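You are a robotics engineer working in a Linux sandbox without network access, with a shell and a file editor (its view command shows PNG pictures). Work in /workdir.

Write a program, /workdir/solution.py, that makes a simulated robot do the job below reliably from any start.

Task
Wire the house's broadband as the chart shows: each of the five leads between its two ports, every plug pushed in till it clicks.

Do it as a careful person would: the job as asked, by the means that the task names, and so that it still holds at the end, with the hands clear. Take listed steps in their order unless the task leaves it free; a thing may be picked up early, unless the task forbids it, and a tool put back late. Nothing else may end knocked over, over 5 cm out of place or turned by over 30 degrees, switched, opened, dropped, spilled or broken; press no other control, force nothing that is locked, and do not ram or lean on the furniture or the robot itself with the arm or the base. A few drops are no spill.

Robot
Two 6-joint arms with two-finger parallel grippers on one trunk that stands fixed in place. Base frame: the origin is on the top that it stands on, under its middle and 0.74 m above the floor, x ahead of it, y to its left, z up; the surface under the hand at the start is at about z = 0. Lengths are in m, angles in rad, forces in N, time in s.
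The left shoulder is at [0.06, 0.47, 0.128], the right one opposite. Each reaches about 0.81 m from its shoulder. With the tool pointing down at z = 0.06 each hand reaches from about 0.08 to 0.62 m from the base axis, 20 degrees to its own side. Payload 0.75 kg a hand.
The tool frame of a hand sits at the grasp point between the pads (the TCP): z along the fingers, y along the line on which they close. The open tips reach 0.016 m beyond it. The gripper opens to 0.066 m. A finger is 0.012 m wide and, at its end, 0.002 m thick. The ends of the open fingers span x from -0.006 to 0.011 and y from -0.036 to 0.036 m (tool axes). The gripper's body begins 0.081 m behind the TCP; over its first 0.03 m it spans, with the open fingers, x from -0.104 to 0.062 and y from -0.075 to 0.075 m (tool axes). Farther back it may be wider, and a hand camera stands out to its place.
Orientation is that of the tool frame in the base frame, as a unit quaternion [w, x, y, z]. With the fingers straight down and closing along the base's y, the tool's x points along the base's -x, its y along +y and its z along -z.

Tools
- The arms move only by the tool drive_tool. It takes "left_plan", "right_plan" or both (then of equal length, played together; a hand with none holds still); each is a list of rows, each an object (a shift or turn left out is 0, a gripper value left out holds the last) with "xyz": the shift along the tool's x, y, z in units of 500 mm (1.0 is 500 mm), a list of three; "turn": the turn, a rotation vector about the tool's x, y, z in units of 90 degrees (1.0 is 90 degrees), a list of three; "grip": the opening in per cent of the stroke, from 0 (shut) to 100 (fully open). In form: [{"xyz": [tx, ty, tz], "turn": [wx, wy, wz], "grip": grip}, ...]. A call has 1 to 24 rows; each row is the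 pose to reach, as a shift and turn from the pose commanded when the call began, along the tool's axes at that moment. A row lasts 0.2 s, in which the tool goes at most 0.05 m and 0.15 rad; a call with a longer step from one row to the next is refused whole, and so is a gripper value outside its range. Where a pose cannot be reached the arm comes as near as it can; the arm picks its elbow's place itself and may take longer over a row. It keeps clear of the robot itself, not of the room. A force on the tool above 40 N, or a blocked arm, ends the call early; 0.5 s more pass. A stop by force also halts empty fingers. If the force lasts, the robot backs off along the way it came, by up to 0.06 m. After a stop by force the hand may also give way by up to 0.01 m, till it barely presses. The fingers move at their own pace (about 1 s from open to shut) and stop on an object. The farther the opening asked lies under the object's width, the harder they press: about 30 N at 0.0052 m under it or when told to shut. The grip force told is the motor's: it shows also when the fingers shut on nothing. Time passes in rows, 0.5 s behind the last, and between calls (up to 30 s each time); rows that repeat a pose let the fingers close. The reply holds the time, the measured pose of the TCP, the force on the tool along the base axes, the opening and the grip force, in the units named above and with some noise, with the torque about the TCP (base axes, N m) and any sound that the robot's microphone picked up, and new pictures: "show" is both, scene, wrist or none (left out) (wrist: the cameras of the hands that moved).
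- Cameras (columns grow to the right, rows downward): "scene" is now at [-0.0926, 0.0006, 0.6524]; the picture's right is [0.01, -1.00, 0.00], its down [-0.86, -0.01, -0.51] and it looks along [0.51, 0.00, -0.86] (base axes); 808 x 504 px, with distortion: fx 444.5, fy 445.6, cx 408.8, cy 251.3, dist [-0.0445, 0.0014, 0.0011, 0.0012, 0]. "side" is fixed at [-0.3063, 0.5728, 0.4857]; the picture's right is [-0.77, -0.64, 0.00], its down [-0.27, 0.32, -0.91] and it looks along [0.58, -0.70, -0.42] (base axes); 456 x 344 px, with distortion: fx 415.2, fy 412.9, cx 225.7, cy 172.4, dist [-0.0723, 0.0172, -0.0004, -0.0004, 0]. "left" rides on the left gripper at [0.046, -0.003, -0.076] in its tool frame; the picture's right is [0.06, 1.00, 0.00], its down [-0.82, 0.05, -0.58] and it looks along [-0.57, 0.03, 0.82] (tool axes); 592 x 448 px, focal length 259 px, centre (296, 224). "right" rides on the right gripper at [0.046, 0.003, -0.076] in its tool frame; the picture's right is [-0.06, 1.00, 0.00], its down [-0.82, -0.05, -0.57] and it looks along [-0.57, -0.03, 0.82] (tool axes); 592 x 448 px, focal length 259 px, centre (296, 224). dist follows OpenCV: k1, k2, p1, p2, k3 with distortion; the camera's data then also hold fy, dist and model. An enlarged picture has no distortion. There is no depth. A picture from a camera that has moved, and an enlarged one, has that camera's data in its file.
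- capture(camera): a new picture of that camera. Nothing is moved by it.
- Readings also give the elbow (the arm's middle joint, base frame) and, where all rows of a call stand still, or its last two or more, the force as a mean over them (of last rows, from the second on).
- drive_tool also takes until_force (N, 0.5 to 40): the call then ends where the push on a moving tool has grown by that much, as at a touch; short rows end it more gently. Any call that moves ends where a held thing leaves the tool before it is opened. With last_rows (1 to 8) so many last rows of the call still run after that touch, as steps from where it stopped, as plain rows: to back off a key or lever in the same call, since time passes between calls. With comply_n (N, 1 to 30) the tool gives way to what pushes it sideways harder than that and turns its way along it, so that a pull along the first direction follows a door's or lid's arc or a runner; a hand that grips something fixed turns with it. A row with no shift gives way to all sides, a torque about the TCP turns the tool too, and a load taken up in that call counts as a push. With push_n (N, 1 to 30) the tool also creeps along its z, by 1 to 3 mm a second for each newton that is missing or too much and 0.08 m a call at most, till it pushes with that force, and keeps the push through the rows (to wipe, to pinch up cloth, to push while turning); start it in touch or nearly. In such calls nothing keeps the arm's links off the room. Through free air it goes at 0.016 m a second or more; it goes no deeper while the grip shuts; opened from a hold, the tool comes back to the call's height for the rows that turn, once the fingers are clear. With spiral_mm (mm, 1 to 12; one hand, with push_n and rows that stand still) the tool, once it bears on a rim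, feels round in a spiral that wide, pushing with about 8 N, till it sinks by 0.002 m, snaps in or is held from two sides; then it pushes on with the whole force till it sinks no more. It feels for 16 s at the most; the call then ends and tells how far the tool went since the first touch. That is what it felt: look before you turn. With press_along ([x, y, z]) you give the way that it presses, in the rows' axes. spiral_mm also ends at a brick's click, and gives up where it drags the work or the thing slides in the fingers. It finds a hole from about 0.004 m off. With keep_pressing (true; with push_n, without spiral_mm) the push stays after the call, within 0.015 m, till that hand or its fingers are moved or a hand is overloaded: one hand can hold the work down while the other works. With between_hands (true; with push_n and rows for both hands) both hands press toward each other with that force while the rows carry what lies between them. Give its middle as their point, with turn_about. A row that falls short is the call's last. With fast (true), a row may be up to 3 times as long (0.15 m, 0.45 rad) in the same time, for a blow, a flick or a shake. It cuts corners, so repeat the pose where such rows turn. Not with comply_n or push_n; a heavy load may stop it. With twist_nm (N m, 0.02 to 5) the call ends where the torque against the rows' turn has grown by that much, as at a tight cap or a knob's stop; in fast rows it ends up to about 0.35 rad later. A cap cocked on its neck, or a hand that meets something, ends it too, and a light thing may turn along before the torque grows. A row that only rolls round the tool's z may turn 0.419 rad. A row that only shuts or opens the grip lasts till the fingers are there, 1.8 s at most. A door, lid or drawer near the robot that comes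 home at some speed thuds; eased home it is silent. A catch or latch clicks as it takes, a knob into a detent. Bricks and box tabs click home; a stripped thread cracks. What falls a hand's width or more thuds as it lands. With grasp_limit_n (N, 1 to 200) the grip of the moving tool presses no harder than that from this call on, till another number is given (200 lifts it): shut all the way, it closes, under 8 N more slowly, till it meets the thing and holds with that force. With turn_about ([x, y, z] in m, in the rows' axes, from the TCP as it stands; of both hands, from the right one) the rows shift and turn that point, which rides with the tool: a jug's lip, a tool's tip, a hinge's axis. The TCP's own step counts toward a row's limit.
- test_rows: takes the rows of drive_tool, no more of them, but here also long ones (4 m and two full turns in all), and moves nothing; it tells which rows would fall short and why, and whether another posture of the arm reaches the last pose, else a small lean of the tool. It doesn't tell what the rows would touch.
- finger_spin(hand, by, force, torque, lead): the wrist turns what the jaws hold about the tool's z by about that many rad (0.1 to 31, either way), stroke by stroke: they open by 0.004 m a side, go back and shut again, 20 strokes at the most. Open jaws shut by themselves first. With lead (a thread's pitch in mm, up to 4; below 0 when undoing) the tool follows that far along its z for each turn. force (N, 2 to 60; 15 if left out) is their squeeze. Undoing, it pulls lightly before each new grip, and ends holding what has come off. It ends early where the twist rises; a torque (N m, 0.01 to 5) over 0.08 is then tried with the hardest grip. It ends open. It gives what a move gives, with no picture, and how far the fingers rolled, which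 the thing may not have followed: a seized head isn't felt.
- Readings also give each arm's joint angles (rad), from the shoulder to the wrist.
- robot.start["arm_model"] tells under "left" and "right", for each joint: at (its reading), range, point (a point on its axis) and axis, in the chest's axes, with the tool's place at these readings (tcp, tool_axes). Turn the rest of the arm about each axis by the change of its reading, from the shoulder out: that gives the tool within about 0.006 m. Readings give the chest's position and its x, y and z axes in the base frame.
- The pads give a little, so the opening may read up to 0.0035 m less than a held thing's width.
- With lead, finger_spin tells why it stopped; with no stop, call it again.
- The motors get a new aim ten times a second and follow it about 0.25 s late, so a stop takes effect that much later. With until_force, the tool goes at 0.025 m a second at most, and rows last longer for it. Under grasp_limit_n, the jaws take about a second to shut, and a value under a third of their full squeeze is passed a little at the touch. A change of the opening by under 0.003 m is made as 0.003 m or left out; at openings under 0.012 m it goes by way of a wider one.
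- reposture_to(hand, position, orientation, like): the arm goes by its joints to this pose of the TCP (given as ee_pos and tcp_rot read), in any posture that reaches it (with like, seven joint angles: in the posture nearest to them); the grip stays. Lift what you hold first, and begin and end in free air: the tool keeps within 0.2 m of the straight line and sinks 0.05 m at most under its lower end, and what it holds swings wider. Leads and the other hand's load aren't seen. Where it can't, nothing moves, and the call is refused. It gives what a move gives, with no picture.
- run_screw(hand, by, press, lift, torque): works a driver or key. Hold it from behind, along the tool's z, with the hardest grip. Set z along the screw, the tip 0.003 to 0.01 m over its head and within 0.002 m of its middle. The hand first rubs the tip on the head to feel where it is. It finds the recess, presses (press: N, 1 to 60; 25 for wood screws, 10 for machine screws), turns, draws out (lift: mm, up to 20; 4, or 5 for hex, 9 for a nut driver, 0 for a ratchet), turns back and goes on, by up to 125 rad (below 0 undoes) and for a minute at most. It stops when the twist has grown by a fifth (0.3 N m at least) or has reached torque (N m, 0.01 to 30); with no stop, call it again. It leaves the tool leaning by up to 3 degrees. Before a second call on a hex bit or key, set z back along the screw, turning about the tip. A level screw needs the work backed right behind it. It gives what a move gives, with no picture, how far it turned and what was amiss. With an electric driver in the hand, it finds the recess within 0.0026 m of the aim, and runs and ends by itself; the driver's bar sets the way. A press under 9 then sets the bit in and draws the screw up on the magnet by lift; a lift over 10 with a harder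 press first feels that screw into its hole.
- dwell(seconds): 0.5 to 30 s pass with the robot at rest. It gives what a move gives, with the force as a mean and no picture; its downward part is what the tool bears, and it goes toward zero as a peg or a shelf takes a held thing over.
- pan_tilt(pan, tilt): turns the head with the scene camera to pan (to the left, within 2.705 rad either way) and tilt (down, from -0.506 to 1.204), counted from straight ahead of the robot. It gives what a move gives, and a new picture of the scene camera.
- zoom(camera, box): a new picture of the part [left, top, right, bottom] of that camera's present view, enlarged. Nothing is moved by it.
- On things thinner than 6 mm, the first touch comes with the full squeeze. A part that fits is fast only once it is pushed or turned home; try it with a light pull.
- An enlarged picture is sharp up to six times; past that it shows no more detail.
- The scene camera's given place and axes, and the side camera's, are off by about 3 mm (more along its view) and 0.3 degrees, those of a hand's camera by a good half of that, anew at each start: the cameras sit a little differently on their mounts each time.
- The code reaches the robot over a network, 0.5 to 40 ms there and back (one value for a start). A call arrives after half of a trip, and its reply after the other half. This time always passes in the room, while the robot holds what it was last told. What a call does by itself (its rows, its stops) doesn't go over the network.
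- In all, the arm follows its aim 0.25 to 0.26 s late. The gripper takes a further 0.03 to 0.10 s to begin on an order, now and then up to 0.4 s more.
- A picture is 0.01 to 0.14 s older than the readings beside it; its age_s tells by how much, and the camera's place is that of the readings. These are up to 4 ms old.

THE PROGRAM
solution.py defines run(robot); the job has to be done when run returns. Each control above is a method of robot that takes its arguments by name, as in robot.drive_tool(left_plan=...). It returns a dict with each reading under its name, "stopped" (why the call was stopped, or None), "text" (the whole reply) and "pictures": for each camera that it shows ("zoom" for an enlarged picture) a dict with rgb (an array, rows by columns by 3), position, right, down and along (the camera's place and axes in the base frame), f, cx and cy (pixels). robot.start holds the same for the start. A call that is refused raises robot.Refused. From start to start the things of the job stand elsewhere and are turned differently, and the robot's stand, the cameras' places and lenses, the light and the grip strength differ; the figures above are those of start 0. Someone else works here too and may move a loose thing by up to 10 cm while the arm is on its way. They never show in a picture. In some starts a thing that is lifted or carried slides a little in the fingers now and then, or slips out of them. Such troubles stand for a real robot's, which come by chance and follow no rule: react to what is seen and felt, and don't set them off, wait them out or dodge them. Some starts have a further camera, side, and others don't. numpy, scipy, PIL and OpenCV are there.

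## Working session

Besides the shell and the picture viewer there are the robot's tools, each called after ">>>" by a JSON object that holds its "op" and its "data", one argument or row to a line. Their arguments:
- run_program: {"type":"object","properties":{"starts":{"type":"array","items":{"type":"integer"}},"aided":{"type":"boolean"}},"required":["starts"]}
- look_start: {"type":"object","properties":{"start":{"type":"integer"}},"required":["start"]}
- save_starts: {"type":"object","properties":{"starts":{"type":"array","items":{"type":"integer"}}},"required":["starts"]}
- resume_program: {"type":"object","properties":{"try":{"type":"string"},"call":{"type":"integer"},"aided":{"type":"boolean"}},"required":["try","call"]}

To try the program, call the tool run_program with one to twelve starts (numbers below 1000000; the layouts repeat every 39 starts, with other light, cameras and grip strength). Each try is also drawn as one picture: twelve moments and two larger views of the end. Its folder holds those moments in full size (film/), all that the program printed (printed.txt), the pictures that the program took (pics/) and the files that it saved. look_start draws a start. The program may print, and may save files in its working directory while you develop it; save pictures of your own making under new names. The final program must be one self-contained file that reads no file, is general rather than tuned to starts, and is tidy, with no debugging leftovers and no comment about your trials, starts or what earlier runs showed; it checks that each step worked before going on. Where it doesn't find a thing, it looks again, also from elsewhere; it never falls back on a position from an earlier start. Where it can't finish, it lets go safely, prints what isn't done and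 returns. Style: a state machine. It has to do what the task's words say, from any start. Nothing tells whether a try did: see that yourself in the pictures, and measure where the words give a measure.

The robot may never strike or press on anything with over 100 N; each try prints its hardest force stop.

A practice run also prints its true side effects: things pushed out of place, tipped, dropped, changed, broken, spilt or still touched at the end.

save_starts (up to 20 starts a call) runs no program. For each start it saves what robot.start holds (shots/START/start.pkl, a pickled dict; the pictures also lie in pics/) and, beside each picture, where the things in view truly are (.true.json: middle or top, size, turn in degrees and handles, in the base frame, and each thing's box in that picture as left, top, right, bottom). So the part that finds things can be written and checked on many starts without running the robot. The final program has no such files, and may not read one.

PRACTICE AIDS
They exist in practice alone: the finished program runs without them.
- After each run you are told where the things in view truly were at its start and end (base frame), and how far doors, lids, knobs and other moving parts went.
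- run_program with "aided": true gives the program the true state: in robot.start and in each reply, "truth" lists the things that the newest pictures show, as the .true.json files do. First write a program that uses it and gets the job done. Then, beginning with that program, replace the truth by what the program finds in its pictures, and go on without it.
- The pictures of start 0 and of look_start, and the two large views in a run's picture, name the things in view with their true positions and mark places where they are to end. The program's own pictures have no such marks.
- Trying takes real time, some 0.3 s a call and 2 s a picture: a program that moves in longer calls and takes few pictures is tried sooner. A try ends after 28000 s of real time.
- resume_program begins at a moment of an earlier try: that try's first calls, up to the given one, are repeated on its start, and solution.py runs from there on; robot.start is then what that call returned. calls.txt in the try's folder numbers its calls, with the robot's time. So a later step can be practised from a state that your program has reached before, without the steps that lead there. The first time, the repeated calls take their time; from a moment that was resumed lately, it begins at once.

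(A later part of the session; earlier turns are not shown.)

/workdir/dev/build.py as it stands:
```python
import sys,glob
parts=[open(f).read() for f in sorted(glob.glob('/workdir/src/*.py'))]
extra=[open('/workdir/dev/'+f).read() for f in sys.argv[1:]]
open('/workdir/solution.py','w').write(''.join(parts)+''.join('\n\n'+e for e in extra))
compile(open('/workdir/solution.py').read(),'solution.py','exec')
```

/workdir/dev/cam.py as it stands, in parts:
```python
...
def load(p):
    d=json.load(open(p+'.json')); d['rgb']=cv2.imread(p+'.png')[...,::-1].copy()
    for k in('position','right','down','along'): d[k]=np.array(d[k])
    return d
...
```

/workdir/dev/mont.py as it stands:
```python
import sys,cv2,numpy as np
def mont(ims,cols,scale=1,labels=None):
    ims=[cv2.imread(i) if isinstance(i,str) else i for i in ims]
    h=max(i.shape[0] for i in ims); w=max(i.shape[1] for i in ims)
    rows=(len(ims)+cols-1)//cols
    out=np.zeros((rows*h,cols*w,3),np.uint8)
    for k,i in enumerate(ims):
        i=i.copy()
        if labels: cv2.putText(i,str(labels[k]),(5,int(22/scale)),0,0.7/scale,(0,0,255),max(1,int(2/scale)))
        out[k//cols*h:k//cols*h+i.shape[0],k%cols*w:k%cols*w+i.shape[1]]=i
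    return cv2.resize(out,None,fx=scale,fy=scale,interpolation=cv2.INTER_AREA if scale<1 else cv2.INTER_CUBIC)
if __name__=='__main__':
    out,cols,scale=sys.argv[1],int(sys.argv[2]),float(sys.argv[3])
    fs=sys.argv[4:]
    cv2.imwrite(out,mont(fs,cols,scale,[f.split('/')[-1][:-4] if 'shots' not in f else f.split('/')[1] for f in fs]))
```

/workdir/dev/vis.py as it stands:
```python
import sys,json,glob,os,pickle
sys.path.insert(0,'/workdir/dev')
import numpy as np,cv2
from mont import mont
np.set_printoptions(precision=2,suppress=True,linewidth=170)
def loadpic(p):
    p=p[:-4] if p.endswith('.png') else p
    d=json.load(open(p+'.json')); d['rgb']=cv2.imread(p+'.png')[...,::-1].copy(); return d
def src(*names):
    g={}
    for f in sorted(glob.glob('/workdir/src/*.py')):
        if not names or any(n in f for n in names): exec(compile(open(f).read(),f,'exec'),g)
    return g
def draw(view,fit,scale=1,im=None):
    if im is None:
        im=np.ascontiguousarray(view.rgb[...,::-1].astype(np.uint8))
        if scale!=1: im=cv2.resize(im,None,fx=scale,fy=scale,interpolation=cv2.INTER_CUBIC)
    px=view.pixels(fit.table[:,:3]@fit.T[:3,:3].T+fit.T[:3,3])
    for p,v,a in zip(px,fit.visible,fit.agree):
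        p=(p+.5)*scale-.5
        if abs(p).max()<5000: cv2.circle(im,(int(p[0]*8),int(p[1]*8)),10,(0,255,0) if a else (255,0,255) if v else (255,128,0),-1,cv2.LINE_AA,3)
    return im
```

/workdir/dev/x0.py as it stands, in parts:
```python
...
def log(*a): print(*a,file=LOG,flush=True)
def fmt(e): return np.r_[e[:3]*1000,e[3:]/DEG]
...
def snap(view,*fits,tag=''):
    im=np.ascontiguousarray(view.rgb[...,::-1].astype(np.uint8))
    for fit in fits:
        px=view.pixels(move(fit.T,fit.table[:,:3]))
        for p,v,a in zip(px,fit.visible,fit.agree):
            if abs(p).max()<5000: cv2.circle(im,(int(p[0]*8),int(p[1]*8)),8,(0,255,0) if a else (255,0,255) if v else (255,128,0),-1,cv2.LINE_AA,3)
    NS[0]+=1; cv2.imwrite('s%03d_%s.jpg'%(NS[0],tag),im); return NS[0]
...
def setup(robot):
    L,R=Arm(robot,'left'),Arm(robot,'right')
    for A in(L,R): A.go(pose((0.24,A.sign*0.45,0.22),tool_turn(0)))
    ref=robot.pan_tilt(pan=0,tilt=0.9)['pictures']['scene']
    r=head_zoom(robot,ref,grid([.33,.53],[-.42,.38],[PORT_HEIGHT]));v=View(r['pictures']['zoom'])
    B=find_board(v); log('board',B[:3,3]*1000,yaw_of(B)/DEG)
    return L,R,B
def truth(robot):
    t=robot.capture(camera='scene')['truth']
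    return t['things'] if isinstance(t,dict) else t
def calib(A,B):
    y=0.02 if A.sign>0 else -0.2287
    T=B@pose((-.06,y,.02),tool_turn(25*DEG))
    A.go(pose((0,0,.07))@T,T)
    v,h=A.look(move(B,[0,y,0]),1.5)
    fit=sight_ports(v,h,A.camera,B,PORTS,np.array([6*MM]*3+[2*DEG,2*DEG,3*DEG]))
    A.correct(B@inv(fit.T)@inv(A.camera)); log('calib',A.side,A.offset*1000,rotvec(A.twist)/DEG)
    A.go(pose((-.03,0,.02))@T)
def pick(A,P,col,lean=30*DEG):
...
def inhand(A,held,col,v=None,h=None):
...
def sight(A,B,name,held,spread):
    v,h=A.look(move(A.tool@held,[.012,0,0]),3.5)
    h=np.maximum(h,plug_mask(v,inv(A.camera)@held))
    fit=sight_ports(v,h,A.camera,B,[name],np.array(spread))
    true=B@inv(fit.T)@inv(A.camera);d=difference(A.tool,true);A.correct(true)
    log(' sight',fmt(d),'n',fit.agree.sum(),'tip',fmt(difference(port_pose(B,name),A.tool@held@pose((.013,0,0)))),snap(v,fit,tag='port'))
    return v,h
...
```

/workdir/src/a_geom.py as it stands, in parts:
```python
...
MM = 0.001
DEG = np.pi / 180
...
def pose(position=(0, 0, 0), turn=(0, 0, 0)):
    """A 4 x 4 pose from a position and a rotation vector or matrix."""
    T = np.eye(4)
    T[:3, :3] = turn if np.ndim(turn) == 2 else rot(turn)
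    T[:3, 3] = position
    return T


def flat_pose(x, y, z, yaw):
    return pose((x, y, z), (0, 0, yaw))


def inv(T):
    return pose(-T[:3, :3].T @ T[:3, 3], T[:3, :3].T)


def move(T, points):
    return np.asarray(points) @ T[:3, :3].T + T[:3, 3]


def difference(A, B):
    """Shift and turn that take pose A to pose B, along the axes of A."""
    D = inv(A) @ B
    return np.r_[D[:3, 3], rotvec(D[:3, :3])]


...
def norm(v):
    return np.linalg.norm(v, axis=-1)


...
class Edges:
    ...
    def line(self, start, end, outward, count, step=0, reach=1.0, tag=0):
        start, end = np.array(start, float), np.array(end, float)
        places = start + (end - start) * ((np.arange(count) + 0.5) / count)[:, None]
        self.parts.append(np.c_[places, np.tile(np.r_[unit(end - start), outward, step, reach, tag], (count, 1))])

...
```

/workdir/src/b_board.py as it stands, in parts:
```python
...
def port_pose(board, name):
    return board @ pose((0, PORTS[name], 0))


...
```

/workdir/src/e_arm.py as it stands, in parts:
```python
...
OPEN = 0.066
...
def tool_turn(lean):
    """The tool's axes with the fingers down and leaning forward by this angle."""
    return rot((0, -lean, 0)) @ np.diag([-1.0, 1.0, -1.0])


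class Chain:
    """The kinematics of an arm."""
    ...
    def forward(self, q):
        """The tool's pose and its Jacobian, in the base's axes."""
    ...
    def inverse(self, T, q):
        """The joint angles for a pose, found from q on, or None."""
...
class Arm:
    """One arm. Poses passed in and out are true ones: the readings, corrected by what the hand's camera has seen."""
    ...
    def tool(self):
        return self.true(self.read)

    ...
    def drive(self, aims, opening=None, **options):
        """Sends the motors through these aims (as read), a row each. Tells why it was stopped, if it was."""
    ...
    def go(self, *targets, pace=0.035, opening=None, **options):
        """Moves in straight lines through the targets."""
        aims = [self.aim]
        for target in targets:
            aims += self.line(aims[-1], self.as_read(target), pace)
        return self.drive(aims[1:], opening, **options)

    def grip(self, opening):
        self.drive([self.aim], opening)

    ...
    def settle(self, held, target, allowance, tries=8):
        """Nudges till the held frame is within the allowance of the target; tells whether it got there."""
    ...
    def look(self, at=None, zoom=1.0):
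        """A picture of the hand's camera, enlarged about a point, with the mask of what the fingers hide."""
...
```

>>> {"op": "run_program", "data": {
  "starts": [0],
  "aided": true
}}

```text
start 0: the program ran to its end; ended at 112 s after 121 calls; force stops 1, the hardest at 40 N; side effects: none; picture: runs/009_start0/film.png
truly, at the start (base frame, m): grey lead middle [0.264, 0.288, 0.003]; grey plug middle [0.388, 0.25, 0.006], turned -123.0 degrees; grey plug middle [0.349, 0.19, 0.006], turned -123.0 degrees; blue lead middle [0.191, -0.079, 0.004]; blue plug middle [0.323, -0.053, 0.006], turned -94.0 degrees; blue plug middle [0.306, -0.123, 0.006], turned -90.0 degrees; green lead middle [0.232, 0.116, 0.003]; green plug middle [0.359, 0.091, 0.006], turned -117.0 degrees; green plug middle [0.326, 0.027, 0.006], turned -117.0 degrees; yellow lead middle [0.129, -0.194, 0.003]; yellow plug middle [0.258, -0.195, 0.006], turned -106.0 degrees; yellow plug middle [0.238, -0.264, 0.006], turned -107.0 degrees; red lead middle [0.246, -0.072, 0.003]; red plug middle [0.37, -0.037, 0.006], turned -91.0 degrees; red plug middle [0.37, -0.109, 0.006], turned -91.0 degrees; wiring chart middle [0.642, -0.084, 0.173], turned -90.0 degrees
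truly, at the end (base frame, m): grey lead middle [0.299, 0.097, 0.007]; grey plug middle [0.414, 0.063, 0.017], turned -122.0 degrees; grey plug middle [0.412, 0.045, 0.006], turned -99.0 degrees; blue lead middle [0.191, -0.079, 0.004]; blue plug middle [0.323, -0.053, 0.006], turned -94.0 degrees; blue plug middle [0.306, -0.123, 0.006], turned -90.0 degrees; green lead middle [0.231, 0.116, 0.003]; green plug middle [0.359, 0.091, 0.006], turned -117.0 degrees; green plug middle [0.326, 0.027, 0.006], turned -117.0 degrees; yellow lead middle [0.267, -0.263, 0.016]; yellow plug middle [0.305, -0.148, 0.006], turned -48.0 degrees; yellow plug middle [0.42, -0.246, 0.054], turned -90.0 degrees; red lead middle [0.246, -0.072, 0.003]; red plug middle [0.37, -0.037, 0.006], turned -91.0 degrees; red plug middle [0.37, -0.109, 0.006], turned -91.0 degrees; wiring chart middle [0.642, -0.084, 0.173], turned -90.0 degrees
```

```bash
cd /workdir && cut -c1-420 runs/009_start0/log.txt; ls runs/009_start0/*.jpg | wc -l
```

```text
board [427.49   6.92  54.96] 0.37558676474225067
calib left [-8.89  2.43  2.2 ] [-0.18  0.1  -4.26]
plug grey 0.95 [-8.32 -2.91  1.85 -0.08  0.46  0.47] 1
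 down None [-3.91 -1.18 -2.65  0.5  -0.61 -0.33] [0.7 0.8 1.7]
 down [ 0.55 -0.29  0.28 -0.1  -0.11 -0.02] [ 1.3 -0.7  4.2]
 grip 0.0129 30.2
 held 0.97 [-0.45 -0.89 -0.78  0.08  3.86 -0.07] share 0.88 2
 sight [ 0.5  -0.1  -0.64 -0.05  0.1   0.11] n 39 tip [-25.87   3.3   -0.04   0.25   0.36  -0.05] 3
 held 0.95 [ 0.22 -0.09  1.36  0.05 -3.7  -0.25] share 0.92 4
 sight [ 0.15  0.49  0.14 -0.17  0.09  0.1 ] n 32 tip [-12.37   0.11  -0.41  -0.02  -0.73   0.17] 5
 sight [-0.13 -0.05  0.18 -0.11  0.01  0.07] n 22 tip [-3.15 -0.41 -0.48 -0.05 -0.35  0.37] 6
    [-1.24 -2.12 -0.73 -0.06 -0.46  0.37] [-3.9  2.4 -0.4] 0.0129 None ["left joints allow a turn about the tool's z of: [4.189, -1.745]"]
    [-0.2  -3.67 -1.34  0.04 -0.24  0.04] [-6.9  5.3  0.4] 0.0129 None ["left joints allow a turn about the tool's z of: [4.189, -1.745]"]
    [-0.43 -4.56 -1.69  0.1  -0.13 -0.19] [-9.4  4.9  0.6] 0.0129 None ["left joints allow a turn about the tool's z of: [4.189, -1.745]"]
    [-0.42 -6.35 -2.96  0.18  0.23 -0.4 ] [-11.    6.3   1.6] 0.0129 None ["left joints allow a turn about the tool's z of: [4.189, -1.745]"]
 sight [ 0.08 -0.07  0.02 -0.15 -0.05  0.04] n 20 tip [-0.47 -6.37 -3.    0.32  0.18 -0.37] 7
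    [-0.23 -7.72 -3.81  0.36  0.4  -0.48] [-14.3   7.4   1.7] 0.0129 None ["left joints allow a turn about the tool's z of: [4.189, -1.745]"]
    [-0.22 -9.87 -5.28  0.54  0.76 -0.66] [-18.1   8.    1.8] 0.0129 None ["left joints allow a turn about the tool's z of: [4.189, -1.745]"]
    [ -0.36 -11.55  -5.93   0.47   0.88  -0.8 ] [-20.8  10.    1.8] 0.0129 None ["left joints allow a turn about the tool's z of: [4.189, -1.745]"]
    [ -0.33 -12.85  -6.85   0.68   1.12  -1.1 ] [-22.7   9.6   1.9] 0.0129 None ["left joints allow a turn about the tool's z of: [4.189, -1.745]"]
 sight [ 0.16 -0.   -0.03 -0.1  -0.01  0.02] n 18 tip [ -0.49 -12.81  -6.9    0.77   1.11  -1.06] 8
    [ -0.29 -15.25  -8.47   0.81   1.47  -1.17] [-21.8   9.2   1.2] 0.0129 None ["left joints allow a turn about the tool's z of: [4.189, -1.745]"]
    [ -0.45 -16.99  -8.78   0.71   1.7   -1.2 ] [-26.6  10.6   2.1] 0.0129 None ["left joints allow a turn about the tool's z of: [4.189, -1.92]"]
    [ -0.15 -18.52 -10.15   0.81   2.06  -1.53] [-29.2  12.2   4. ] 0.0129 None ["left joints allow a turn about the tool's z of: [4.189, -1.92]"]
    [ -0.12 -20.25 -11.46   0.77   2.29  -1.78] [-31.3  12.    4.5] 0.0129 None ["left joints allow a turn about the tool's z of: [4.189, -1.92]"]
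 sight [-0.19  0.2  -0.29 -0.18  0.07  0.12] n 8 tip [ -0.1  -20.01 -11.14   0.99   2.35  -1.8 ] 9
    [  0.8  -22.56 -12.71   1.17   2.71  -1.98] [-33.3  13.6   4.2] 0.0129 None ["left joints allow a turn about the tool's z of: [4.189, -1.92]"]
    [  0.76 -23.4  -13.37   1.2    2.82  -2.09] [-33.9  12.6   4.6] 0.0129 None ["left joints allow a turn about the tool's z of: [4.189, -1.92]"]
    [  1.85 -25.16 -14.37   1.23   2.82  -2.2 ] [-35.8  13.4   4.2] 0.0129 None ["left joints allow a turn about the tool's z of: [4.189, -1.92]"]
    [  3.   -27.5  -15.32   1.13   2.93  -2.23] [-34.1  13.9   2. ] 0.0132 None ["left joints allow a turn about the tool's z of: [4.189, -1.92]"]
 sight [-0.07  0.01 -0.15 -0.11  0.06  0.09] n 0 tip [  2.99 -27.48 -15.18   1.26   2.99  -2.26] 10
 sight [-0.07  0.01 -0.15 -0.11  0.06  0.09] n 0 tip [  2.97 -27.46 -15.04   1.4    3.05  -2.29] 11
    [  2.97 -27.71 -15.04   1.37   3.05  -2.18] [-33.8  11.6   0.7] 0.0129 None ["left joints allow a turn about the tool's z of: [4.189, -1.92]"]
    [ 14.76 -29.57  -8.64   0.27   1.8   -2.24] [ 1.7 -1.8 -0.7] 0.03 stopped in row 1 (left hand): the force on the tool passed its limit at 40 N (the readings are from after the stop); the commanded pose is now the measured one ["left joints allow a turn about the tool's z of: [4.189, -1.92]", 'stops so far: 1, the hardest at 40 N', 'stopped in row 1 (left hand): the force on the tool passed its limit at 40 N (the 
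    [ 10.1  -25.35  37.68   0.62   1.32  -2.26] [ 0.9 -0.2 -2.2] 0.0177 None ["left joints allow a turn about the tool's z of: [4.014, -1.92]", 'stops so far: 1, the hardest at 40 N']
[([0.404, 0.169, 0.017], -117.0), ([0.374, 0.172, 0.006], -84.0)]
plug grey 0.78 [-5.12  4.58 -2.51  0.05  0.53  0.25] 14
 down None [-14.1    3.11  -0.11   0.48  -1.12  -0.31] [-2.4  3.2  1.1]
 down [ 8.59  1.41  4.63  0.1  -0.71  0.33] [7.3 1.3 8. ]
 grip 0.0129 29.9
 held 0.71 [ 0.04  2.79 -4.38  0.32 11.15  0.12] share 0.29 15
 sight [ 0.24 -0.21  0.3  -0.11  0.08  0.09] n 4 tip [-10.15   4.98   6.    -0.29  -1.11   0.22] 16
 held 0.7 [ 5.   -0.26 -3.45 -0.11 11.24 -0.15] share 0.56 17
 sight [ 0.25 -0.27  0.02 -0.01  0.02  0.17] n 5 tip [-10.54  -0.19   0.51   2.16   1.63   3.03] 18
 sight [-0.2  -0.47  0.    0.06  0.01  0.13] n 9 tip [-5.61  0.19 -0.46  1.97 -0.56  3.79] 19
    [11.26 -4.88 -2.35  2.23 -0.25  3.02] [-9.4  5.9  1.5] 0.0129 None ["left joints allow a turn about the tool's z of: [4.887, -1.222]", 'stops so far: 1, the hardest at 40 N']
    [ 11.47 -16.85  -5.94   2.35   0.39   1.29] [-17.8   9.3   1.5] 0.0129 None ["left joints allow a turn about the tool's z of: [4.712, -1.222]", 'stops so far: 1, the hardest at 40 N']
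    [ 16.52 -32.25 -13.28   2.72   1.29  -0.95] [-21.5   8.1  -2.4] 0.0129 None ["left joints allow a turn about the tool's z of: [4.712, -1.222]", 'stops so far: 1, the hardest at 40 N']
 sight [-0.12 -0.14 -0.11 -0.04  0.07  0.19] n 0 tip [ 16.48 -32.39 -13.17   2.9    1.37  -1.04] 20
    [ 16.46 -32.43 -13.2    2.95   1.42  -1.14] [-21.2   9.4  -1.8] 0.0129 None ["left joints allow a turn about the tool's z of: [4.712, -1.222]", 'stops so far: 1, the hardest at 40 N']
    [ 16.49 -35.65 -12.75   1.88   1.54  -1.04] [-17.4   3.5  -4.4] 0.0294 None ["left joints allow a turn about the tool's z of: [4.712, -1.222]", 'stops so far: 1, the hardest at 40 N']
    [ 16.03 -24.82  -6.96   6.11   2.74  -0.71] [ -0.8 -16.6 -16.6] 0.0309 None ["left joints allow a turn about the tool's z of: [4.712, -1.396]", 'stops so far: 1, the hardest at 40 N']
[([0.414, 0.063, 0.017], -122.0), ([0.412, 0.045, 0.006], -99.0)]
calib right [-5.53  1.32  0.28] [-0.11  0.53 -0.14]
plug yellow 0.96 [-6.87  2.6   0.5   0.42  0.46  1.11] 23
 down None [-3.15  0.13 -0.81 -0.66 -0.52  0.46] [-1.   0.1  3.4]
 down [ 1.26 -0.37 -0.07  0.34 -0.59 -0.08] [ 2.5 -2.4  5. ]
 grip 0.0129 29.8
 held 0.78 [-0.37  0.47  0.08  0.06  0.31  0.24] share 0.99 24
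 sight [-0.51 -0.72  0.09  0.01 -0.05  0.09] n 27 tip [-20.17  -6.39   0.68  -0.47  -0.43  -0.15] 25
 held 0.75 [-0.41  0.02  0.21  0.21 -0.15 -0.08] share 0.99 26
 sight [ 0.2  -0.05  0.03  0.15  0.07  0.  ] n 27 tip [-11.65  -0.03   0.17  -0.6   -0.77  -0.37] 27
 sight [ 0.18  0.18 -0.09  0.   -0.06 -0.09] n 20 tip [-4.26  0.01 -0.01 -2.27 -1.65 -0.87] 28
    [ 8.28 -0.17 -0.47 -2.48  0.96 -0.09] [ 5.   2.4 -6.4] 0.0129 stopped in row 2 (right hand): it sank and bears again, or is held from two sides; the commanded pose is now the measured one ["right joints allow a turn about the tool's z of: [1.745, -4.189]", 'the right tool went since the first touch: [0.0083, -0.0012, 0.0008]', 'stops so far: 2, the hardest at 40 N', 'stopped in row 2 (right hand): it sank and bea
 sight [ 0.23  0.03  0.05  0.1  -0.02 -0.05] n 8 tip [ 8.11 -0.17 -0.63 -2.59  0.94 -0.1 ] 29
    [ 8.01 -0.25 -0.62 -2.67  0.94 -0.24] [ 3.5  1.6 -4. ] 0.0129 None ["right joints allow a turn about the tool's z of: [1.745, -4.189]", 'stops so far: 2, the hardest at 40 N']
    [ 8.53 -0.54 -0.27 -2.75  0.83 -0.38] [ 0.3 -0.8  0.4] 0.03 None ["right joints allow a turn about the tool's z of: [1.745, -4.189]", 'stops so far: 2, the hardest at 40 N']
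    [-8.61 -2.75 41.76 -3.48  1.42 -0.34] [ 0.4  0.1 -3.3] 0.03 None ["right joints allow a turn about the tool's z of: [1.92, -4.014]", 'stops so far: 2, the hardest at 40 N']
[([0.305, -0.148, 0.006], -48.0), ([0.42, -0.246, 0.054], -90.0)]
31
```

```bash
cd /workdir && grep -n "sank" runs/009_start0/log.txt | cut -c300-1200; cd runs/009_start0; python3 ../../dev/mont.py ../../dev/v/a.png 4 0.7 s002* s003* s005* s006* s024* s025* s027* s028* s029* s030* s031* s007* && echo ok
```

```text
t touch: [0.0083, -0.0012, 0.0008]', 'stops so far: 2, the hardest at 40 N', 'stopped in row 2 (right hand): it sank and bears again, or is held from two sides; the commanded pose is now the measured one']
ok
```

View /workdir/dev/v/a.png

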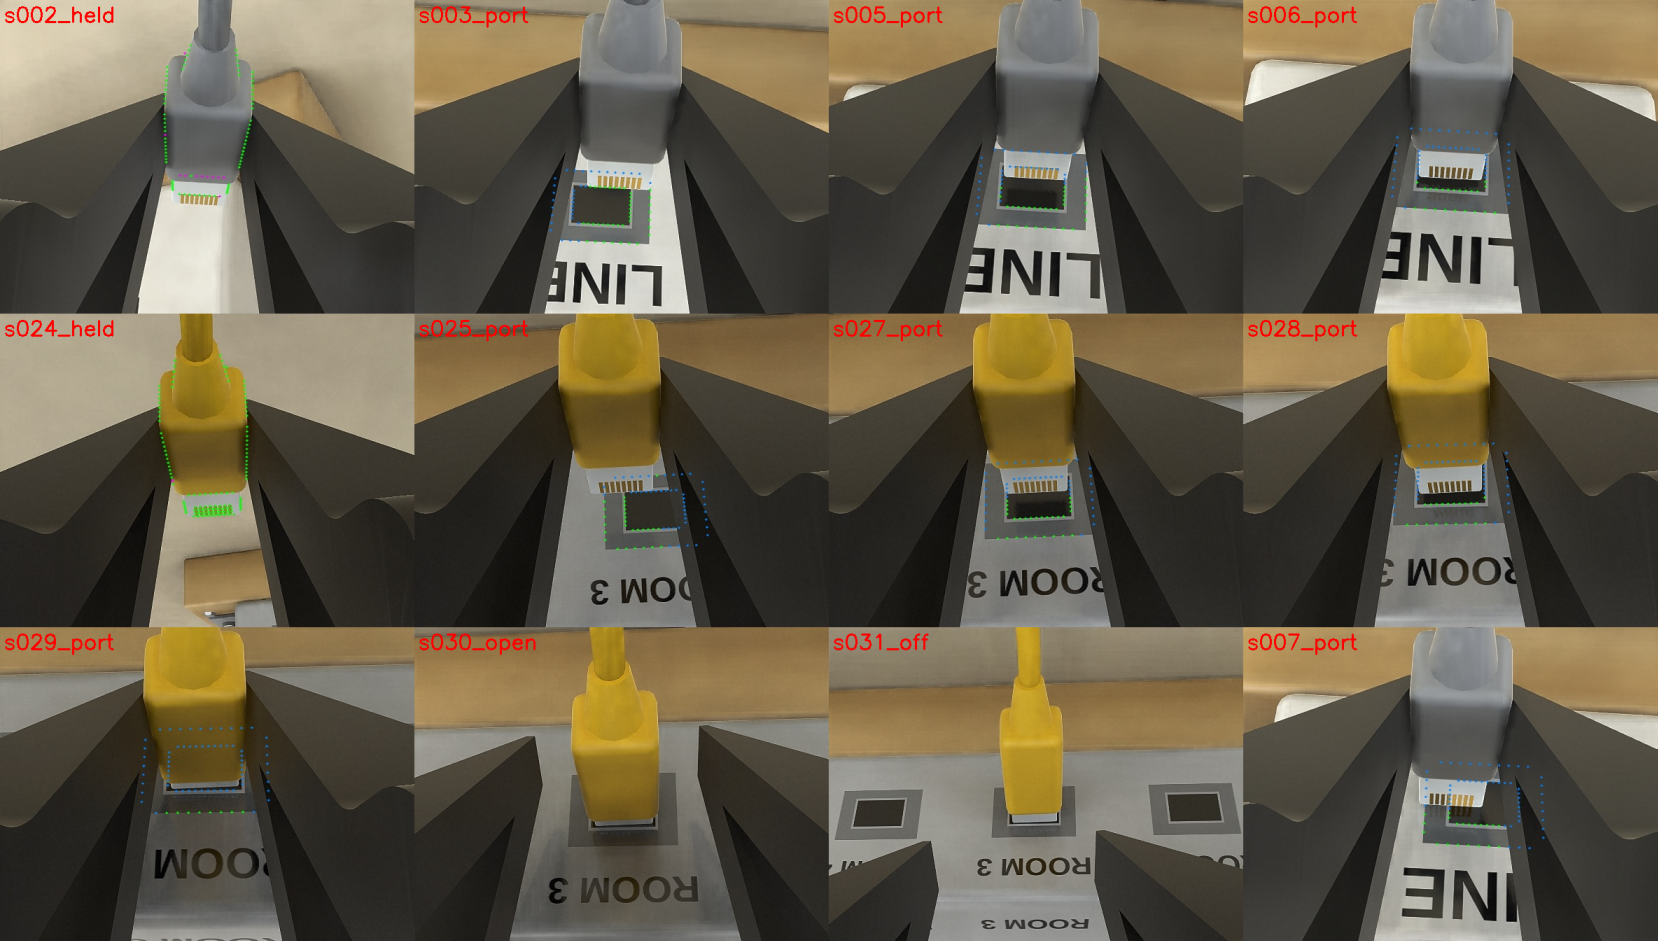

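```bash
cd /workdir && cat >> dev/x0.py <<'E'
REC=[]
_drive=Arm.drive
def _rec(self,aims,opening=None,**o):
    r=_drive(self,aims,opening,**o)
    REC.append(dict(side=self.side,aim=self.aim,read=self.read,q=self.q,F=self.force,M=np.array(self.reply[self.side+'_wrist_torque']),opt=o,stop=r,t=self.reply['time_s'],text=self.reply['text']))
    return r
Arm.drive=_rec
def extra(A):
    t=A.reply['text'];return [l for l in t.split('\n') if not re.match(r'(left_|right_|time_s|chest|head p|left joints|right joints|stops so|stopped in)',l)]
E
cat > dev/t2.py <<'E'
def run(robot):
    L,R,B=setup(robot)
    th=truth(robot)
    for A,col,name in((R,'yellow','ROOM 3'),(L,'grey','LINE'),(L,'grey','WAN'),(L,'green','LAN 1'),(R,'red','ROOM 4')):
        if name in('LINE','ROOM 3'): calib(A,B)
        th=truth(robot)
        ps=[t for t in th if t['name']==col+' plug' and t['centre'][2]<.02]
        t=max(ps,key=lambda t:A.sign*t['centre'][1])
        P=flat_pose(*t['centre'],(t['yaw']+90)*DEG)@pose((.0105,0,0))
        held=pick(A,P,col);held=inhand(A,held,col)
        port=port_pose(B,name);tip=pose((.013,0,0))
        at=lambda d:port@pose((-d,0,0))
        A.go(at(.05)@inv(held@tip),at(.02)@inv(held@tip),pace=.025)
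        v,h=sight(A,B,name,held,[3*MM]*3+[1*DEG]*3);held=inhand(A,held,col,v,h)
        A.settle(held@tip,at(.012),[2*MM,.7*MM,.7*MM]+[.025]*3,3)
        sight(A,B,name,held,[1*MM]*3+[.5*DEG]*3)
        A.settle(held@tip,at(.003),[1.5*MM,.5*MM,.5*MM]+[.025]*3,4)
        sight(A,B,name,held,[.7*MM]*3+[.3*DEG]*3)
        ax=held[:3,0]
        def st(w): log('   ',w,fmt(difference(port,A.tool@held@tip)),A.force,A.width,A.reply['time_s'],A.reply['stopped'],extra(A))
        A.drive([A.aim]*2,push_n=30,press_along=ax.tolist(),spiral_mm=3);st('spiral');log(list(A.reply))
        A.aim=A.read
        if difference(port,A.tool@held@tip)[0]>.003:
          for k in range(14):
            A.drive([A.aim@pose(ax*.003)]);st('step')
            if 'click' in A.reply['text'] or A.reply['stopped'] or norm(A.force)>33: break
        v,h=sight(A,B,name,held,[.7*MM]*3+[.3*DEG]*3)
        A.drive(A.line(A.aim,A.read,.01));st('relax')
        A.grip(.03);st('open')
        v,h=A.look(move(port,[-.01,0,0]),3);snap(v,tag='open')
        A.go(pose((-.015,0,.05))@A.tool,pace=.015)
        A.go(pose((0,0,.04))@A.tool,pose((0.24,A.sign*0.45,0.22),tool_turn(0)),opening=OPEN)
        log([(t['centre'],t['yaw']) for t in truth(robot) if t['name']==col+' plug'])
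    pickle.dump((REC,{A.side:A.chain.__dict__ for A in(L,R)}),open('rec.pkl','wb'))
E
python3 dev/build.py x0.py t2.py
```

```text
(no output)
```

>>> {"op": "run_program", "data": {
  "starts": [0],
  "aided": true
}}

```text
start 0: the program ran to its end; ended at 198 s after 189 calls; force stops 0; side effects: none; picture: runs/010_start0/film.png
truly, at the start (base frame, m): grey lead middle [0.264, 0.288, 0.003]; grey plug middle [0.388, 0.25, 0.006], turned -123.0 degrees; grey plug middle [0.349, 0.19, 0.006], turned -123.0 degrees; blue lead middle [0.191, -0.079, 0.004]; blue plug middle [0.323, -0.053, 0.006], turned -94.0 degrees; blue plug middle [0.306, -0.123, 0.006], turned -90.0 degrees; green lead middle [0.232, 0.116, 0.003]; green plug middle [0.359, 0.091, 0.006], turned -117.0 degrees; green plug middle [0.326, 0.027, 0.006], turned -117.0 degrees; yellow lead middle [0.129, -0.194, 0.003]; yellow plug middle [0.258, -0.195, 0.006], turned -106.0 degrees; yellow plug middle [0.238, -0.264, 0.006], turned -107.0 degrees; red lead middle [0.246, -0.072, 0.003]; red plug middle [0.37, -0.037, 0.006], turned -91.0 degrees; red plug middle [0.37, -0.109, 0.006], turned -91.0 degrees; wiring chart middle [0.642, -0.084, 0.173], turned -90.0 degrees
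truly, at the end (base frame, m): grey lead middle [0.364, 0.079, 0.041]; grey plug middle [0.423, 0.184, 0.054], turned -88.0 degrees; grey plug middle [0.424, 0.083, 0.055], turned -88.0 degrees; blue lead middle [0.191, -0.088, 0.003]; blue plug middle [0.322, -0.078, 0.006], turned -98.0 degrees; blue plug middle [0.306, -0.122, 0.006], turned -88.0 degrees; green lead middle [0.272, 0.048, 0.003]; green plug middle [0.408, 0.039, 0.006], turned -108.0 degrees; green plug middle [0.373, -0.009, 0.006], turned -95.0 degrees; yellow lead middle [0.277, -0.276, 0.014]; yellow plug middle [0.308, -0.149, 0.006], turned -38.0 degrees; yellow plug middle [0.419, -0.247, 0.053], turned -86.0 degrees; red lead middle [0.289, -0.183, 0.017]; red plug middle [0.368, -0.032, 0.006], turned -61.0 degrees; red plug middle [0.424, -0.288, 0.054], turned -90.0 degrees
```

```bash
cd /workdir && cut -c1-330 runs/010_start0/log.txt | grep -v "^ down\|^ grip"
```

```text
board [427.49   6.92  54.96] 0.37558676474225067
calib right [-5.59  1.09  0.03] [-0.19  0.37 -0.2 ]
plug yellow 0.95 [-6.74  2.2   0.39  0.35  0.35  1.08] 1
 held 0.84 [ 0.33  0.16 -0.04 -0.04 -0.06  0.11] share 0.95 2
 sight [-0.31 -0.36  0.05 -0.02 -0.15 -0.02] n 31 tip [-20.95  -3.01   1.64  -0.49   0.04  -0.08] 3
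 held 0.75 [-0.6   0.03  0.34  0.03 -0.01 -0.12] share 0.96 4
 sight [ 0.13 -0.39 -0.4   0.08 -0.03 -0.01] n 34 tip [-14.1   -1.57  -2.22  -0.55  -1.67  -0.22] 5
 sight [ 0.16  0.03 -0.33  0.07 -0.06 -0.01] n 19 tip [-2.51  0.03  0.38  1.8  -2.68  1.36] 6
    spiral [ 6.9   0.39 -0.84  1.47 -0.79  1.73] [ 1.7  1.1 -2.6] 0.0129 31.9 stopped in row 2 (right hand): it sank and bears again, or is held from two sides; the commanded pose is now the measured one ['the right tool went since the first touch: [0.0078, 0.0013, 0.0005]']
['stopped', 'text', 'time_s', 'left_ee_pos', 'left_tcp_rot', 'left_wrist_force', 'left_mean force', 'left_wrist_torque', 'left_gripper_width', 'left_grip_force', 'left_joint angles', 'left_elbow', 'right_ee_pos', 'right_tcp_rot', 'right_wrist_force', 'right_mean force', 'right_wrist_torque', 'right_gripper_width', 'right_grip_fo
    step [ 6.9   0.34 -0.84  1.5  -0.79  1.62] [-3.5 -2.4  1. ] 0.0129 32.6 None []
    step [ 6.9   0.3  -0.95  1.39 -0.79  1.59] [-9.8 -4.5  4. ] 0.0129 33.4 None []
    step [ 6.93  0.27 -1.02  1.28 -0.43  1.56] [-16.5  -8.7   7.3] 0.0129 34.1 None []
    step [ 7.05  0.29 -1.3   1.06 -0.06  1.5 ] [-23.4 -12.5  12.5] 0.0129 34.9 None []
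    step [ 7.37  0.3  -1.87  0.98  0.3   1.36] [-28.4 -14.3  15. ] 0.0129 35.6 None []
 sight [ 0.06  0.13 -0.24  0.03 -0.15 -0.12] n 8 tip [ 7.23  0.45 -1.63  0.9   0.15  1.45] 7
    relax [ 7.23  0.4  -1.53  0.93  0.15  1.34] [-0.1 -0.6  2.5] 0.0129 36.6 None []
    open [ 6.81  0.59 -1.78  1.01  0.26  1.48] [-1.3 -1.2 -0.4] 0.03 37.5 None []
[([0.306, -0.148, 0.006], -48.0), ([0.419, -0.246, 0.053], -90.0)]
calib left [-9.01  2.6   2.58] [-0.15  0.04 -4.3 ]
plug grey 0.97 [-8.53 -2.96  2.62 -0.06  0.47  0.44] 9
 held 0.85 [ 6.18  4.23 -4.65  0.11  0.91 -0.1 ] share 0.65 10
 sight [0.09 0.12 0.7  0.01 0.04 0.06] n 36 tip [-22.74   5.18  -0.7    0.     0.1    0.25] 11
 held 0.95 [-5.63  0.15  4.84 -0.2  -0.93 -0.28] share 0.91 12
 sight [-0.    0.24  0.21 -0.06 -0.03  0.01] n 31 tip [-12.31  -0.55  -0.77   0.82  -0.31   0.5 ] 13
 sight [-0.21 -0.14 -0.01 -0.11  0.03  0.14] n 25 tip [-4.03 -1.06  0.38  1.67 -2.23  0.72] 14
    spiral [ 8.94 -0.83  0.43  1.8   1.59 -0.17] [ 3.7 -3.7  1.9] 0.0129 73.4 stopped in row 2 (left hand): it sank and bears again, or is held from two sides; the commanded pose is now the measured one ['the left tool went since the first touch: [0.009, 0.0044, 0.0037]']
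['stopped', 'text', 'time_s', 'left_ee_pos', 'left_tcp_rot', 'left_wrist_force', 'left_mean force', 'left_wrist_torque', 'left_gripper_width', 'left_grip_force', 'left_joint angles', 'left_elbow', 'right_ee_pos', 'right_tcp_rot', 'right_wrist_force', 'right_mean force', 'right_wrist_torque', 'right_gripper_width', 'right_grip_fo
    step [ 8.97 -0.83  0.5   1.8   1.45 -0.18] [ 0.4 -0.8 -0.1] 0.0129 74.1 None []
    step [ 8.96 -0.74  0.48  1.93  1.48 -0.26] [-3.7  3.7  3.9] 0.0129 74.9 None []
    step [ 9.01 -0.77  0.38  1.83  1.7  -0.28] [-9.1  6.9  5.7] 0.0129 75.6 None []
    step [ 9.03 -0.73  0.31  1.89  2.06 -0.03] [-16.6  11.1   6.1] 0.0129 76.3 None []
    step [10.24 -0.65 -0.56  1.98  2.42  0.12] [-16.4  11.3   6.3] 0.0129 77.1 None []
    step [11.96 -0.81 -1.12  2.17  2.75 -0.07] [-20.6  14.1   8.5] 0.0129 77.8 None []
    step [13.63 -0.77 -1.37  2.34  2.86 -0.26] [-20.2  12.8   8.4] 0.0129 78.6 None []
    step [13.72 -0.59 -1.69  2.66  3.32 -0.06] [-27.4  17.4  12. ] 0.0129 79.3 None []
 sight [ 0.36 -0.04  0.07  0.02 -0.02  0.1 ] n 2 tip [13.43 -0.67 -1.91  2.69  3.3  -0.16] 15
    relax [13.43 -0.67 -1.91  2.69  3.3  -0.16] [ 2.  -1.1  0.9] 0.0129 80.3 None []
    open [12.14 -0.39 -2.78  2.92  3.66 -0.56] [ 0.1 -0.9  0.1] 0.03 81.2 None []
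[([0.422, 0.185, 0.054], -89.0), ([0.383, 0.164, 0.006], -87.0)]
plug grey 0.97 [-7.97  3.56  1.39 -0.8   0.86  0.28] 17
 held 0.87 [ 4.56  0.54 -3.7   0.01  3.19 -0.2 ] share 0.7 18
 sight [-0.33 -0.38 -0.6   0.08 -0.07  0.05] n 24 tip [-22.25   5.14   1.27   0.61  -0.09   0.41] 19
 held 0.8 [-3.41  0.09  3.09 -0.03 -3.49 -0.46] share 0.81 20
 sight [ 0.19  0.34  0.08 -0.14 -0.01  0.05] n 24 tip [-9.72 -0.74  1.   -0.65 -0.83  0.21] 21
 sight [ 0.01 -0.07 -0.11 -0.1   0.06  0.13] n 21 tip [-2.22 -0.34 -0.5  -0.16 -3.04  0.82] 22
    spiral [14.58 -0.14  0.05  0.39  0.64 -0.79] [-0.4  1.  -0.2] 0.0129 116.6 stopped in row 2 (left hand): it sank and bears again, or is held from two sides; the commanded pose is now the measured one ['the left tool went since the first touch: [0.0155, 0.0019, 0.0055]', 'heard: snap']
['stopped', 'text', 'time_s', 'left_ee_pos', 'left_tcp_rot', 'left_wrist_force', 'left_mean force', 'left_wrist_torque', 'left_gripper_width', 'left_grip_force', 'left_joint angles', 'left_elbow', 'right_ee_pos', 'right_tcp_rot', 'right_wrist_force', 'right_mean force', 'right_wrist_torque', 'right_gripper_width', 'right_grip_fo
    step [14.58 -0.14  0.15  0.39  0.64 -0.79] [-4.   3.7  0.5] 0.0129 117.3 None []
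    step [14.66 -0.09  0.09  0.36  0.75 -0.68] [-9.9  9.1  0. ] 0.0129 118.1 None []
    step [14.6  -0.06 -0.03  0.56  0.99 -0.51] [-12.7  12.9   2.9] 0.0129 118.8 None []
    step [14.65 -0.12 -0.24  0.82  1.21 -0.56] [-18.1  16.5   5.6] 0.0129 119.6 None []
    step [14.77 -0.24 -0.91  1.05  1.56 -0.49] [-19.8  19.6   6.6] 0.0129 120.3 None []
    step [14.91 -0.25 -1.13  1.28  1.8  -0.43] [-25.6  24.4   9.4] 0.0129 121.0 None []
 sight [-0.11 -0.15  0.1  -0.2   0.07  0.1 ] n 0 tip [15.04 -0.34 -1.21  1.51  1.87 -0.42] 23
    relax [14.95 -0.16 -1.3   1.73  1.86 -0.36] [-2.4  1.2  6.1] 0.0129 122.0 None []
    open [14.2  -1.68 -2.27  1.79  1.98 -1.05] [-0.6 -0.1 -0.3] 0.03 123.0 None []
[([0.423, 0.184, 0.055], -88.0), ([0.424, 0.084, 0.054], -90.0)]
plug green 0.96 [-7.94 -1.13  0.58  0.74  0.04 -0.28] 25
 held 0.75 [ 4.33  2.37 -2.18  0.2  -0.64 -0.88] share 0.6 26
 sight [-0.34  0.26 -0.02 -0.03 -0.11 -0.02] n 38 tip [-22.97   4.7    0.65   0.48  -0.08  -0.48] 27
 held 0.59 [ 7.43  0.94 -4.93  0.02 -1.36  0.01] share 0.58 28
 sight [ 0.03 -0.16 -0.01 -0.11  0.05  0.01] n 37 tip [-9.47  1.38 -0.02  0.11 -0.44  0.27] 29
 sight [ 0.12 -0.2   0.17 -0.11  0.03  0.09] n 20 tip [-2.97 -0.61 -0.13  0.06 -2.52  0.66] 30
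    spiral [11.25  0.45 -8.49  1.03  0.29 -0.39] [-4.6  4.7 -0.3] 0.0129 149.7 stopped in row 2 (left hand): it sank and bears again, or is held from two sides; the commanded pose is now the measured one ['the left tool went since the first touch: [0.0098, 0.001, -0.0051]']
['stopped', 'text', 'time_s', 'left_ee_pos', 'left_tcp_rot', 'left_wrist_force', 'left_mean force', 'left_wrist_torque', 'left_gripper_width', 'left_grip_force', 'left_joint angles', 'left_elbow', 'right_ee_pos', 'right_tcp_rot', 'right_wrist_force', 'right_mean force', 'right_wrist_torque', 'right_gripper_width', 'right_grip_fo
    step [11.61  0.73 -8.57  0.95  0.4  -0.53] [-6.5  8.5 -0.5] 0.0129 150.4 None []
    step [13.32  1.13 -9.36  1.17  0.4  -0.47] [-9.  10.8 -1.5] 0.0129 151.2 None []
    step [14.03  0.56 -9.79  1.26  0.61 -0.33] [-12.5  13.7   0.6] 0.0129 151.9 None []
    step [14.08  0.22 -9.76  1.38  0.72 -0.3 ] [-12.4  14.6   1.4] 0.0129 152.6 None []
    step [14.18  0.17 -9.82  1.42  0.96  0.06] [-17.3  18.5   3.9] 0.0129 153.4 None []
    step [ 14.14   0.27 -10.04   1.62   1.32   0.23] [-22.2  23.3   5.9] 0.0129 154.1 None []
    step [ 14.11   0.26 -10.24   1.83   1.64   0.4 ] [-24.8  27.1   8.4] 0.0129 154.8 None []
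 sight [-0.03 -0.3   0.07 -0.04 -0.02  0.12] n 21 tip [ 14.18  -0.06 -10.29   1.92   1.62   0.31] 31
    relax [ 13.08   0.27 -11.68   2.     1.61   0.45] [-2.4 -1.   4.2] 0.0129 155.8 None []
    open [ 14.19  -0.11 -11.69   2.03   1.62  -0.13] [-0.1 -1.3 -1.1] 0.03 156.8 None []
[([0.408, 0.039, 0.006], -108.0), ([0.373, -0.009, 0.006], -95.0)]
plug red 0.96 [-5.74  3.15  0.9   0.02 -1.01  1.03] 33
 held 0.96 [-1.16  0.88  0.28  0.03 -0.44 -0.17] share 0.98 34
 sight [-0.47  0.34  1.18 -0.11 -0.07 -0.06] n 52 tip [-23.24  -2.3   -2.59  -0.17   0.21   0.01] 35
 held 0.86 [-0.09 -0.01  0.62  0.04 -5.84  0.  ] share 0.96 36
 sight [ 0.27  0.25 -0.08 -0.08 -0.02 -0.05] n 34 tip [-12.57  -0.17  -0.76  -0.52  -0.58   0.13] 37
 sight [-0.18  0.13 -0.15  0.01 -0.04 -0.06] n 21 tip [-3.51 -0.06  0.07 -0.77 -0.85  0.14] 38
    spiral [14.54 -0.26 -2.15 -1.56  2.19  0.68] [ 0.1  0.1 -0.3] 0.0129 188.0 stopped in row 2 (right hand): it sank and bears again, or is held from two sides; the commanded pose is now the measured one ['the right tool went since the first touch: [0.0149, -0.0003, 0.0005]', 'heard: snap']
['stopped', 'text', 'time_s', 'left_ee_pos', 'left_tcp_rot', 'left_wrist_force', 'left_mean force', 'left_wrist_torque', 'left_gripper_width', 'left_grip_force', 'left_joint angles', 'left_elbow', 'right_ee_pos', 'right_tcp_rot', 'right_wrist_force', 'right_mean force', 'right_wrist_torque', 'right_gripper_width', 'right_grip_fo
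    step [14.54 -0.26 -2.05 -1.56  2.19  0.68] [-3.4 -0.4 -0.1] 0.0129 188.7 None []
    step [14.51 -0.26 -2.1  -1.56  2.3   0.68] [-9.5 -4.1  2.9] 0.0129 189.5 None []
    step [14.54 -0.3  -2.4  -1.67  2.55  0.66] [-16.7  -7.8   8.5] 0.0129 190.2 None []
    step [14.62 -0.46 -2.79 -1.85  3.    0.39] [-25.8 -10.3  13.4] 0.0129 190.9 None []
    step [15.26 -0.33 -3.74 -1.87  3.59  0.5 ] [-28.7 -11.3  15.4] 0.0129 191.7 None []
 sight [ 0.07 -0.11 -0.39  0.11 -0.09 -0.1 ] n 1 tip [15.09 -0.45 -3.35 -2.01  3.49  0.56] 39
    relax [15.19 -0.45 -3.25 -2.01  3.49  0.56] [1.6 0.6 3.1] 0.0129 192.7 None []
    open [15.19 -0.45 -3.25 -2.01  3.49  0.56] [-0.3 -0.5 -0.6] 0.03 194.5 None []
[([0.368, -0.032, 0.006], -61.0), ([0.424, -0.288, 0.054], -90.0)]
```

```bash
cd /workdir && cat > dev/an3.py <<'E'
from vis import *
globals().update(src())
REC,ch=pickle.load(open(sys.argv[1]+'/rec.pkl','rb'))
C={}
for s in ch: C[s]=Chain.__new__(Chain);C[s].__dict__.update(ch[s])
for i,r in enumerate(REC):
    if 'heard' in r['text']: print(i,r['t'],[l for l in r['text'].split('\n') if 'heard' in l])
for side in C:
    X=[];Y=[]
    for r in REC:
        if r['side']!=side or r['stop']: continue
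        c=C[side];q=c.inverse(r['read'],r['q']);a=c.inverse(r['aim'],r['q'])
        if a is None or q is None: continue
        J=c.forward(q)[1];X.append(a-q);Y.append(-J.T@np.r_[r['F'],r['M']])
    X=np.array(X);Y=np.array(Y)
    for j in range(6):
        A=np.c_[X[:,j],np.ones(len(X))];k=np.linalg.lstsq(A,Y[:,j],rcond=None)[0]
        print(side,j,'K,b',k,'res',np.std(A@k-Y[:,j]).round(3),'range',X[:,j].min().round(3),X[:,j].max().round(3))
print([r['text'] for r in REC if 'spiral_mm' in r['opt']][2])
E
cd dev; python3 an3.py ../runs/010_start0; grep -n "" ../runs/010_start0/calls.txt | sed -n '28,36p'
```

```text
78 116.6 ['heard: snap']
129 188.0 ['heard: snap']
left 0 K,b [34.13  0.13] res 0.555 range -0.027 0.044
left 1 K,b [80.7  -0.47] res 1.212 range -0.031 0.027
left 2 K,b [181.35   0.61] res 1.182 range -0.034 0.01
left 3 K,b [-1.  -0.3] res 0.456 range -0.097 0.017
left 4 K,b [107.93  -0.86] res 1.261 range -0.031 0.031
left 5 K,b [ 1.36 -0.05] res 0.063 range -0.027 0.101
right 0 K,b [33.55 -0.01] res 0.292 range -0.025 0.014
right 1 K,b [99.01  0.09] res 0.798 range -0.019 0.023
right 2 K,b [149.56   0.31] res 1.135 range -0.027 0.01
right 3 K,b [12.02 -0.11] res 0.3 range -0.011 0.015
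right 4 K,b [98.12 -0.39] res 0.913 range -0.025 0.02
right 5 K,b [ 0.3  -0.01] res 0.031 range -0.024 0.015
time_s: 116.6
left_ee_pos: [0.4222, 0.0849, 0.066]
left_tcp_rot: [0.248, 0.034, 0.968, 0.01]
left_wrist_force: [-0.4, 1.0, -0.2]
left_mean force: [-12.59, 7.59, -1.77]
left_wrist_torque: [-0.21, -0.09, 0.06]
left_gripper_width: 0.0129
left_grip_force: 30.1
left_joint angles: [0.967, 0.494, 0.0, 1.499, -0.524, 0.918, 1.169]
left_elbow: [0.171, 0.3098, 0.364]
right_ee_pos: [0.2436, -0.4509, 0.2159]
right_tcp_rot: [-0.002, 0.004, 1.0, 0.004]
right_wrist_force: [-0.2, -0.1, -0.9]
right_mean force: [-0.18, -0.04, -0.63]
right_wrist_torque: [0.04, -0.11, -0.01]
right_gripper_width: 0.066
right_grip_force: 0.0
right_joint angles: [0.094, -0.581, 0.0, 2.138, 0.009, 1.588, 0.099]
right_elbow: [-0.054, -0.4809, 0.4111]
left joints allow a turn about the tool's z of: [4.189, -1.92]
the left tool went since the first touch: [0.0155, 0.0019, 0.0055]
chest position: [0.0001, 0.0, 0.128]
chest axes: [[1.0, 0.0, 0.0], [0.0, 1.0, 0.0], [0.0, 0.0, 1.0]]
head pan, tilt: [0.002, 0.902]
heard: snap
stopped in row 2 (left hand): it sank and bears again, or is held from two sides; the commanded pose is now the measured one
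28:28 26.3 s drive_tool
29:29 27.1 s drive_tool
30:30 27.8 s drive_tool
31:31 27.8 s zoom
32:32 31.9 s drive_tool
33:33 32.6 s drive_tool
34:34 33.4 s drive_tool
35:35 34.1 s drive_tool
36:36 34.9 s drive_tool
```

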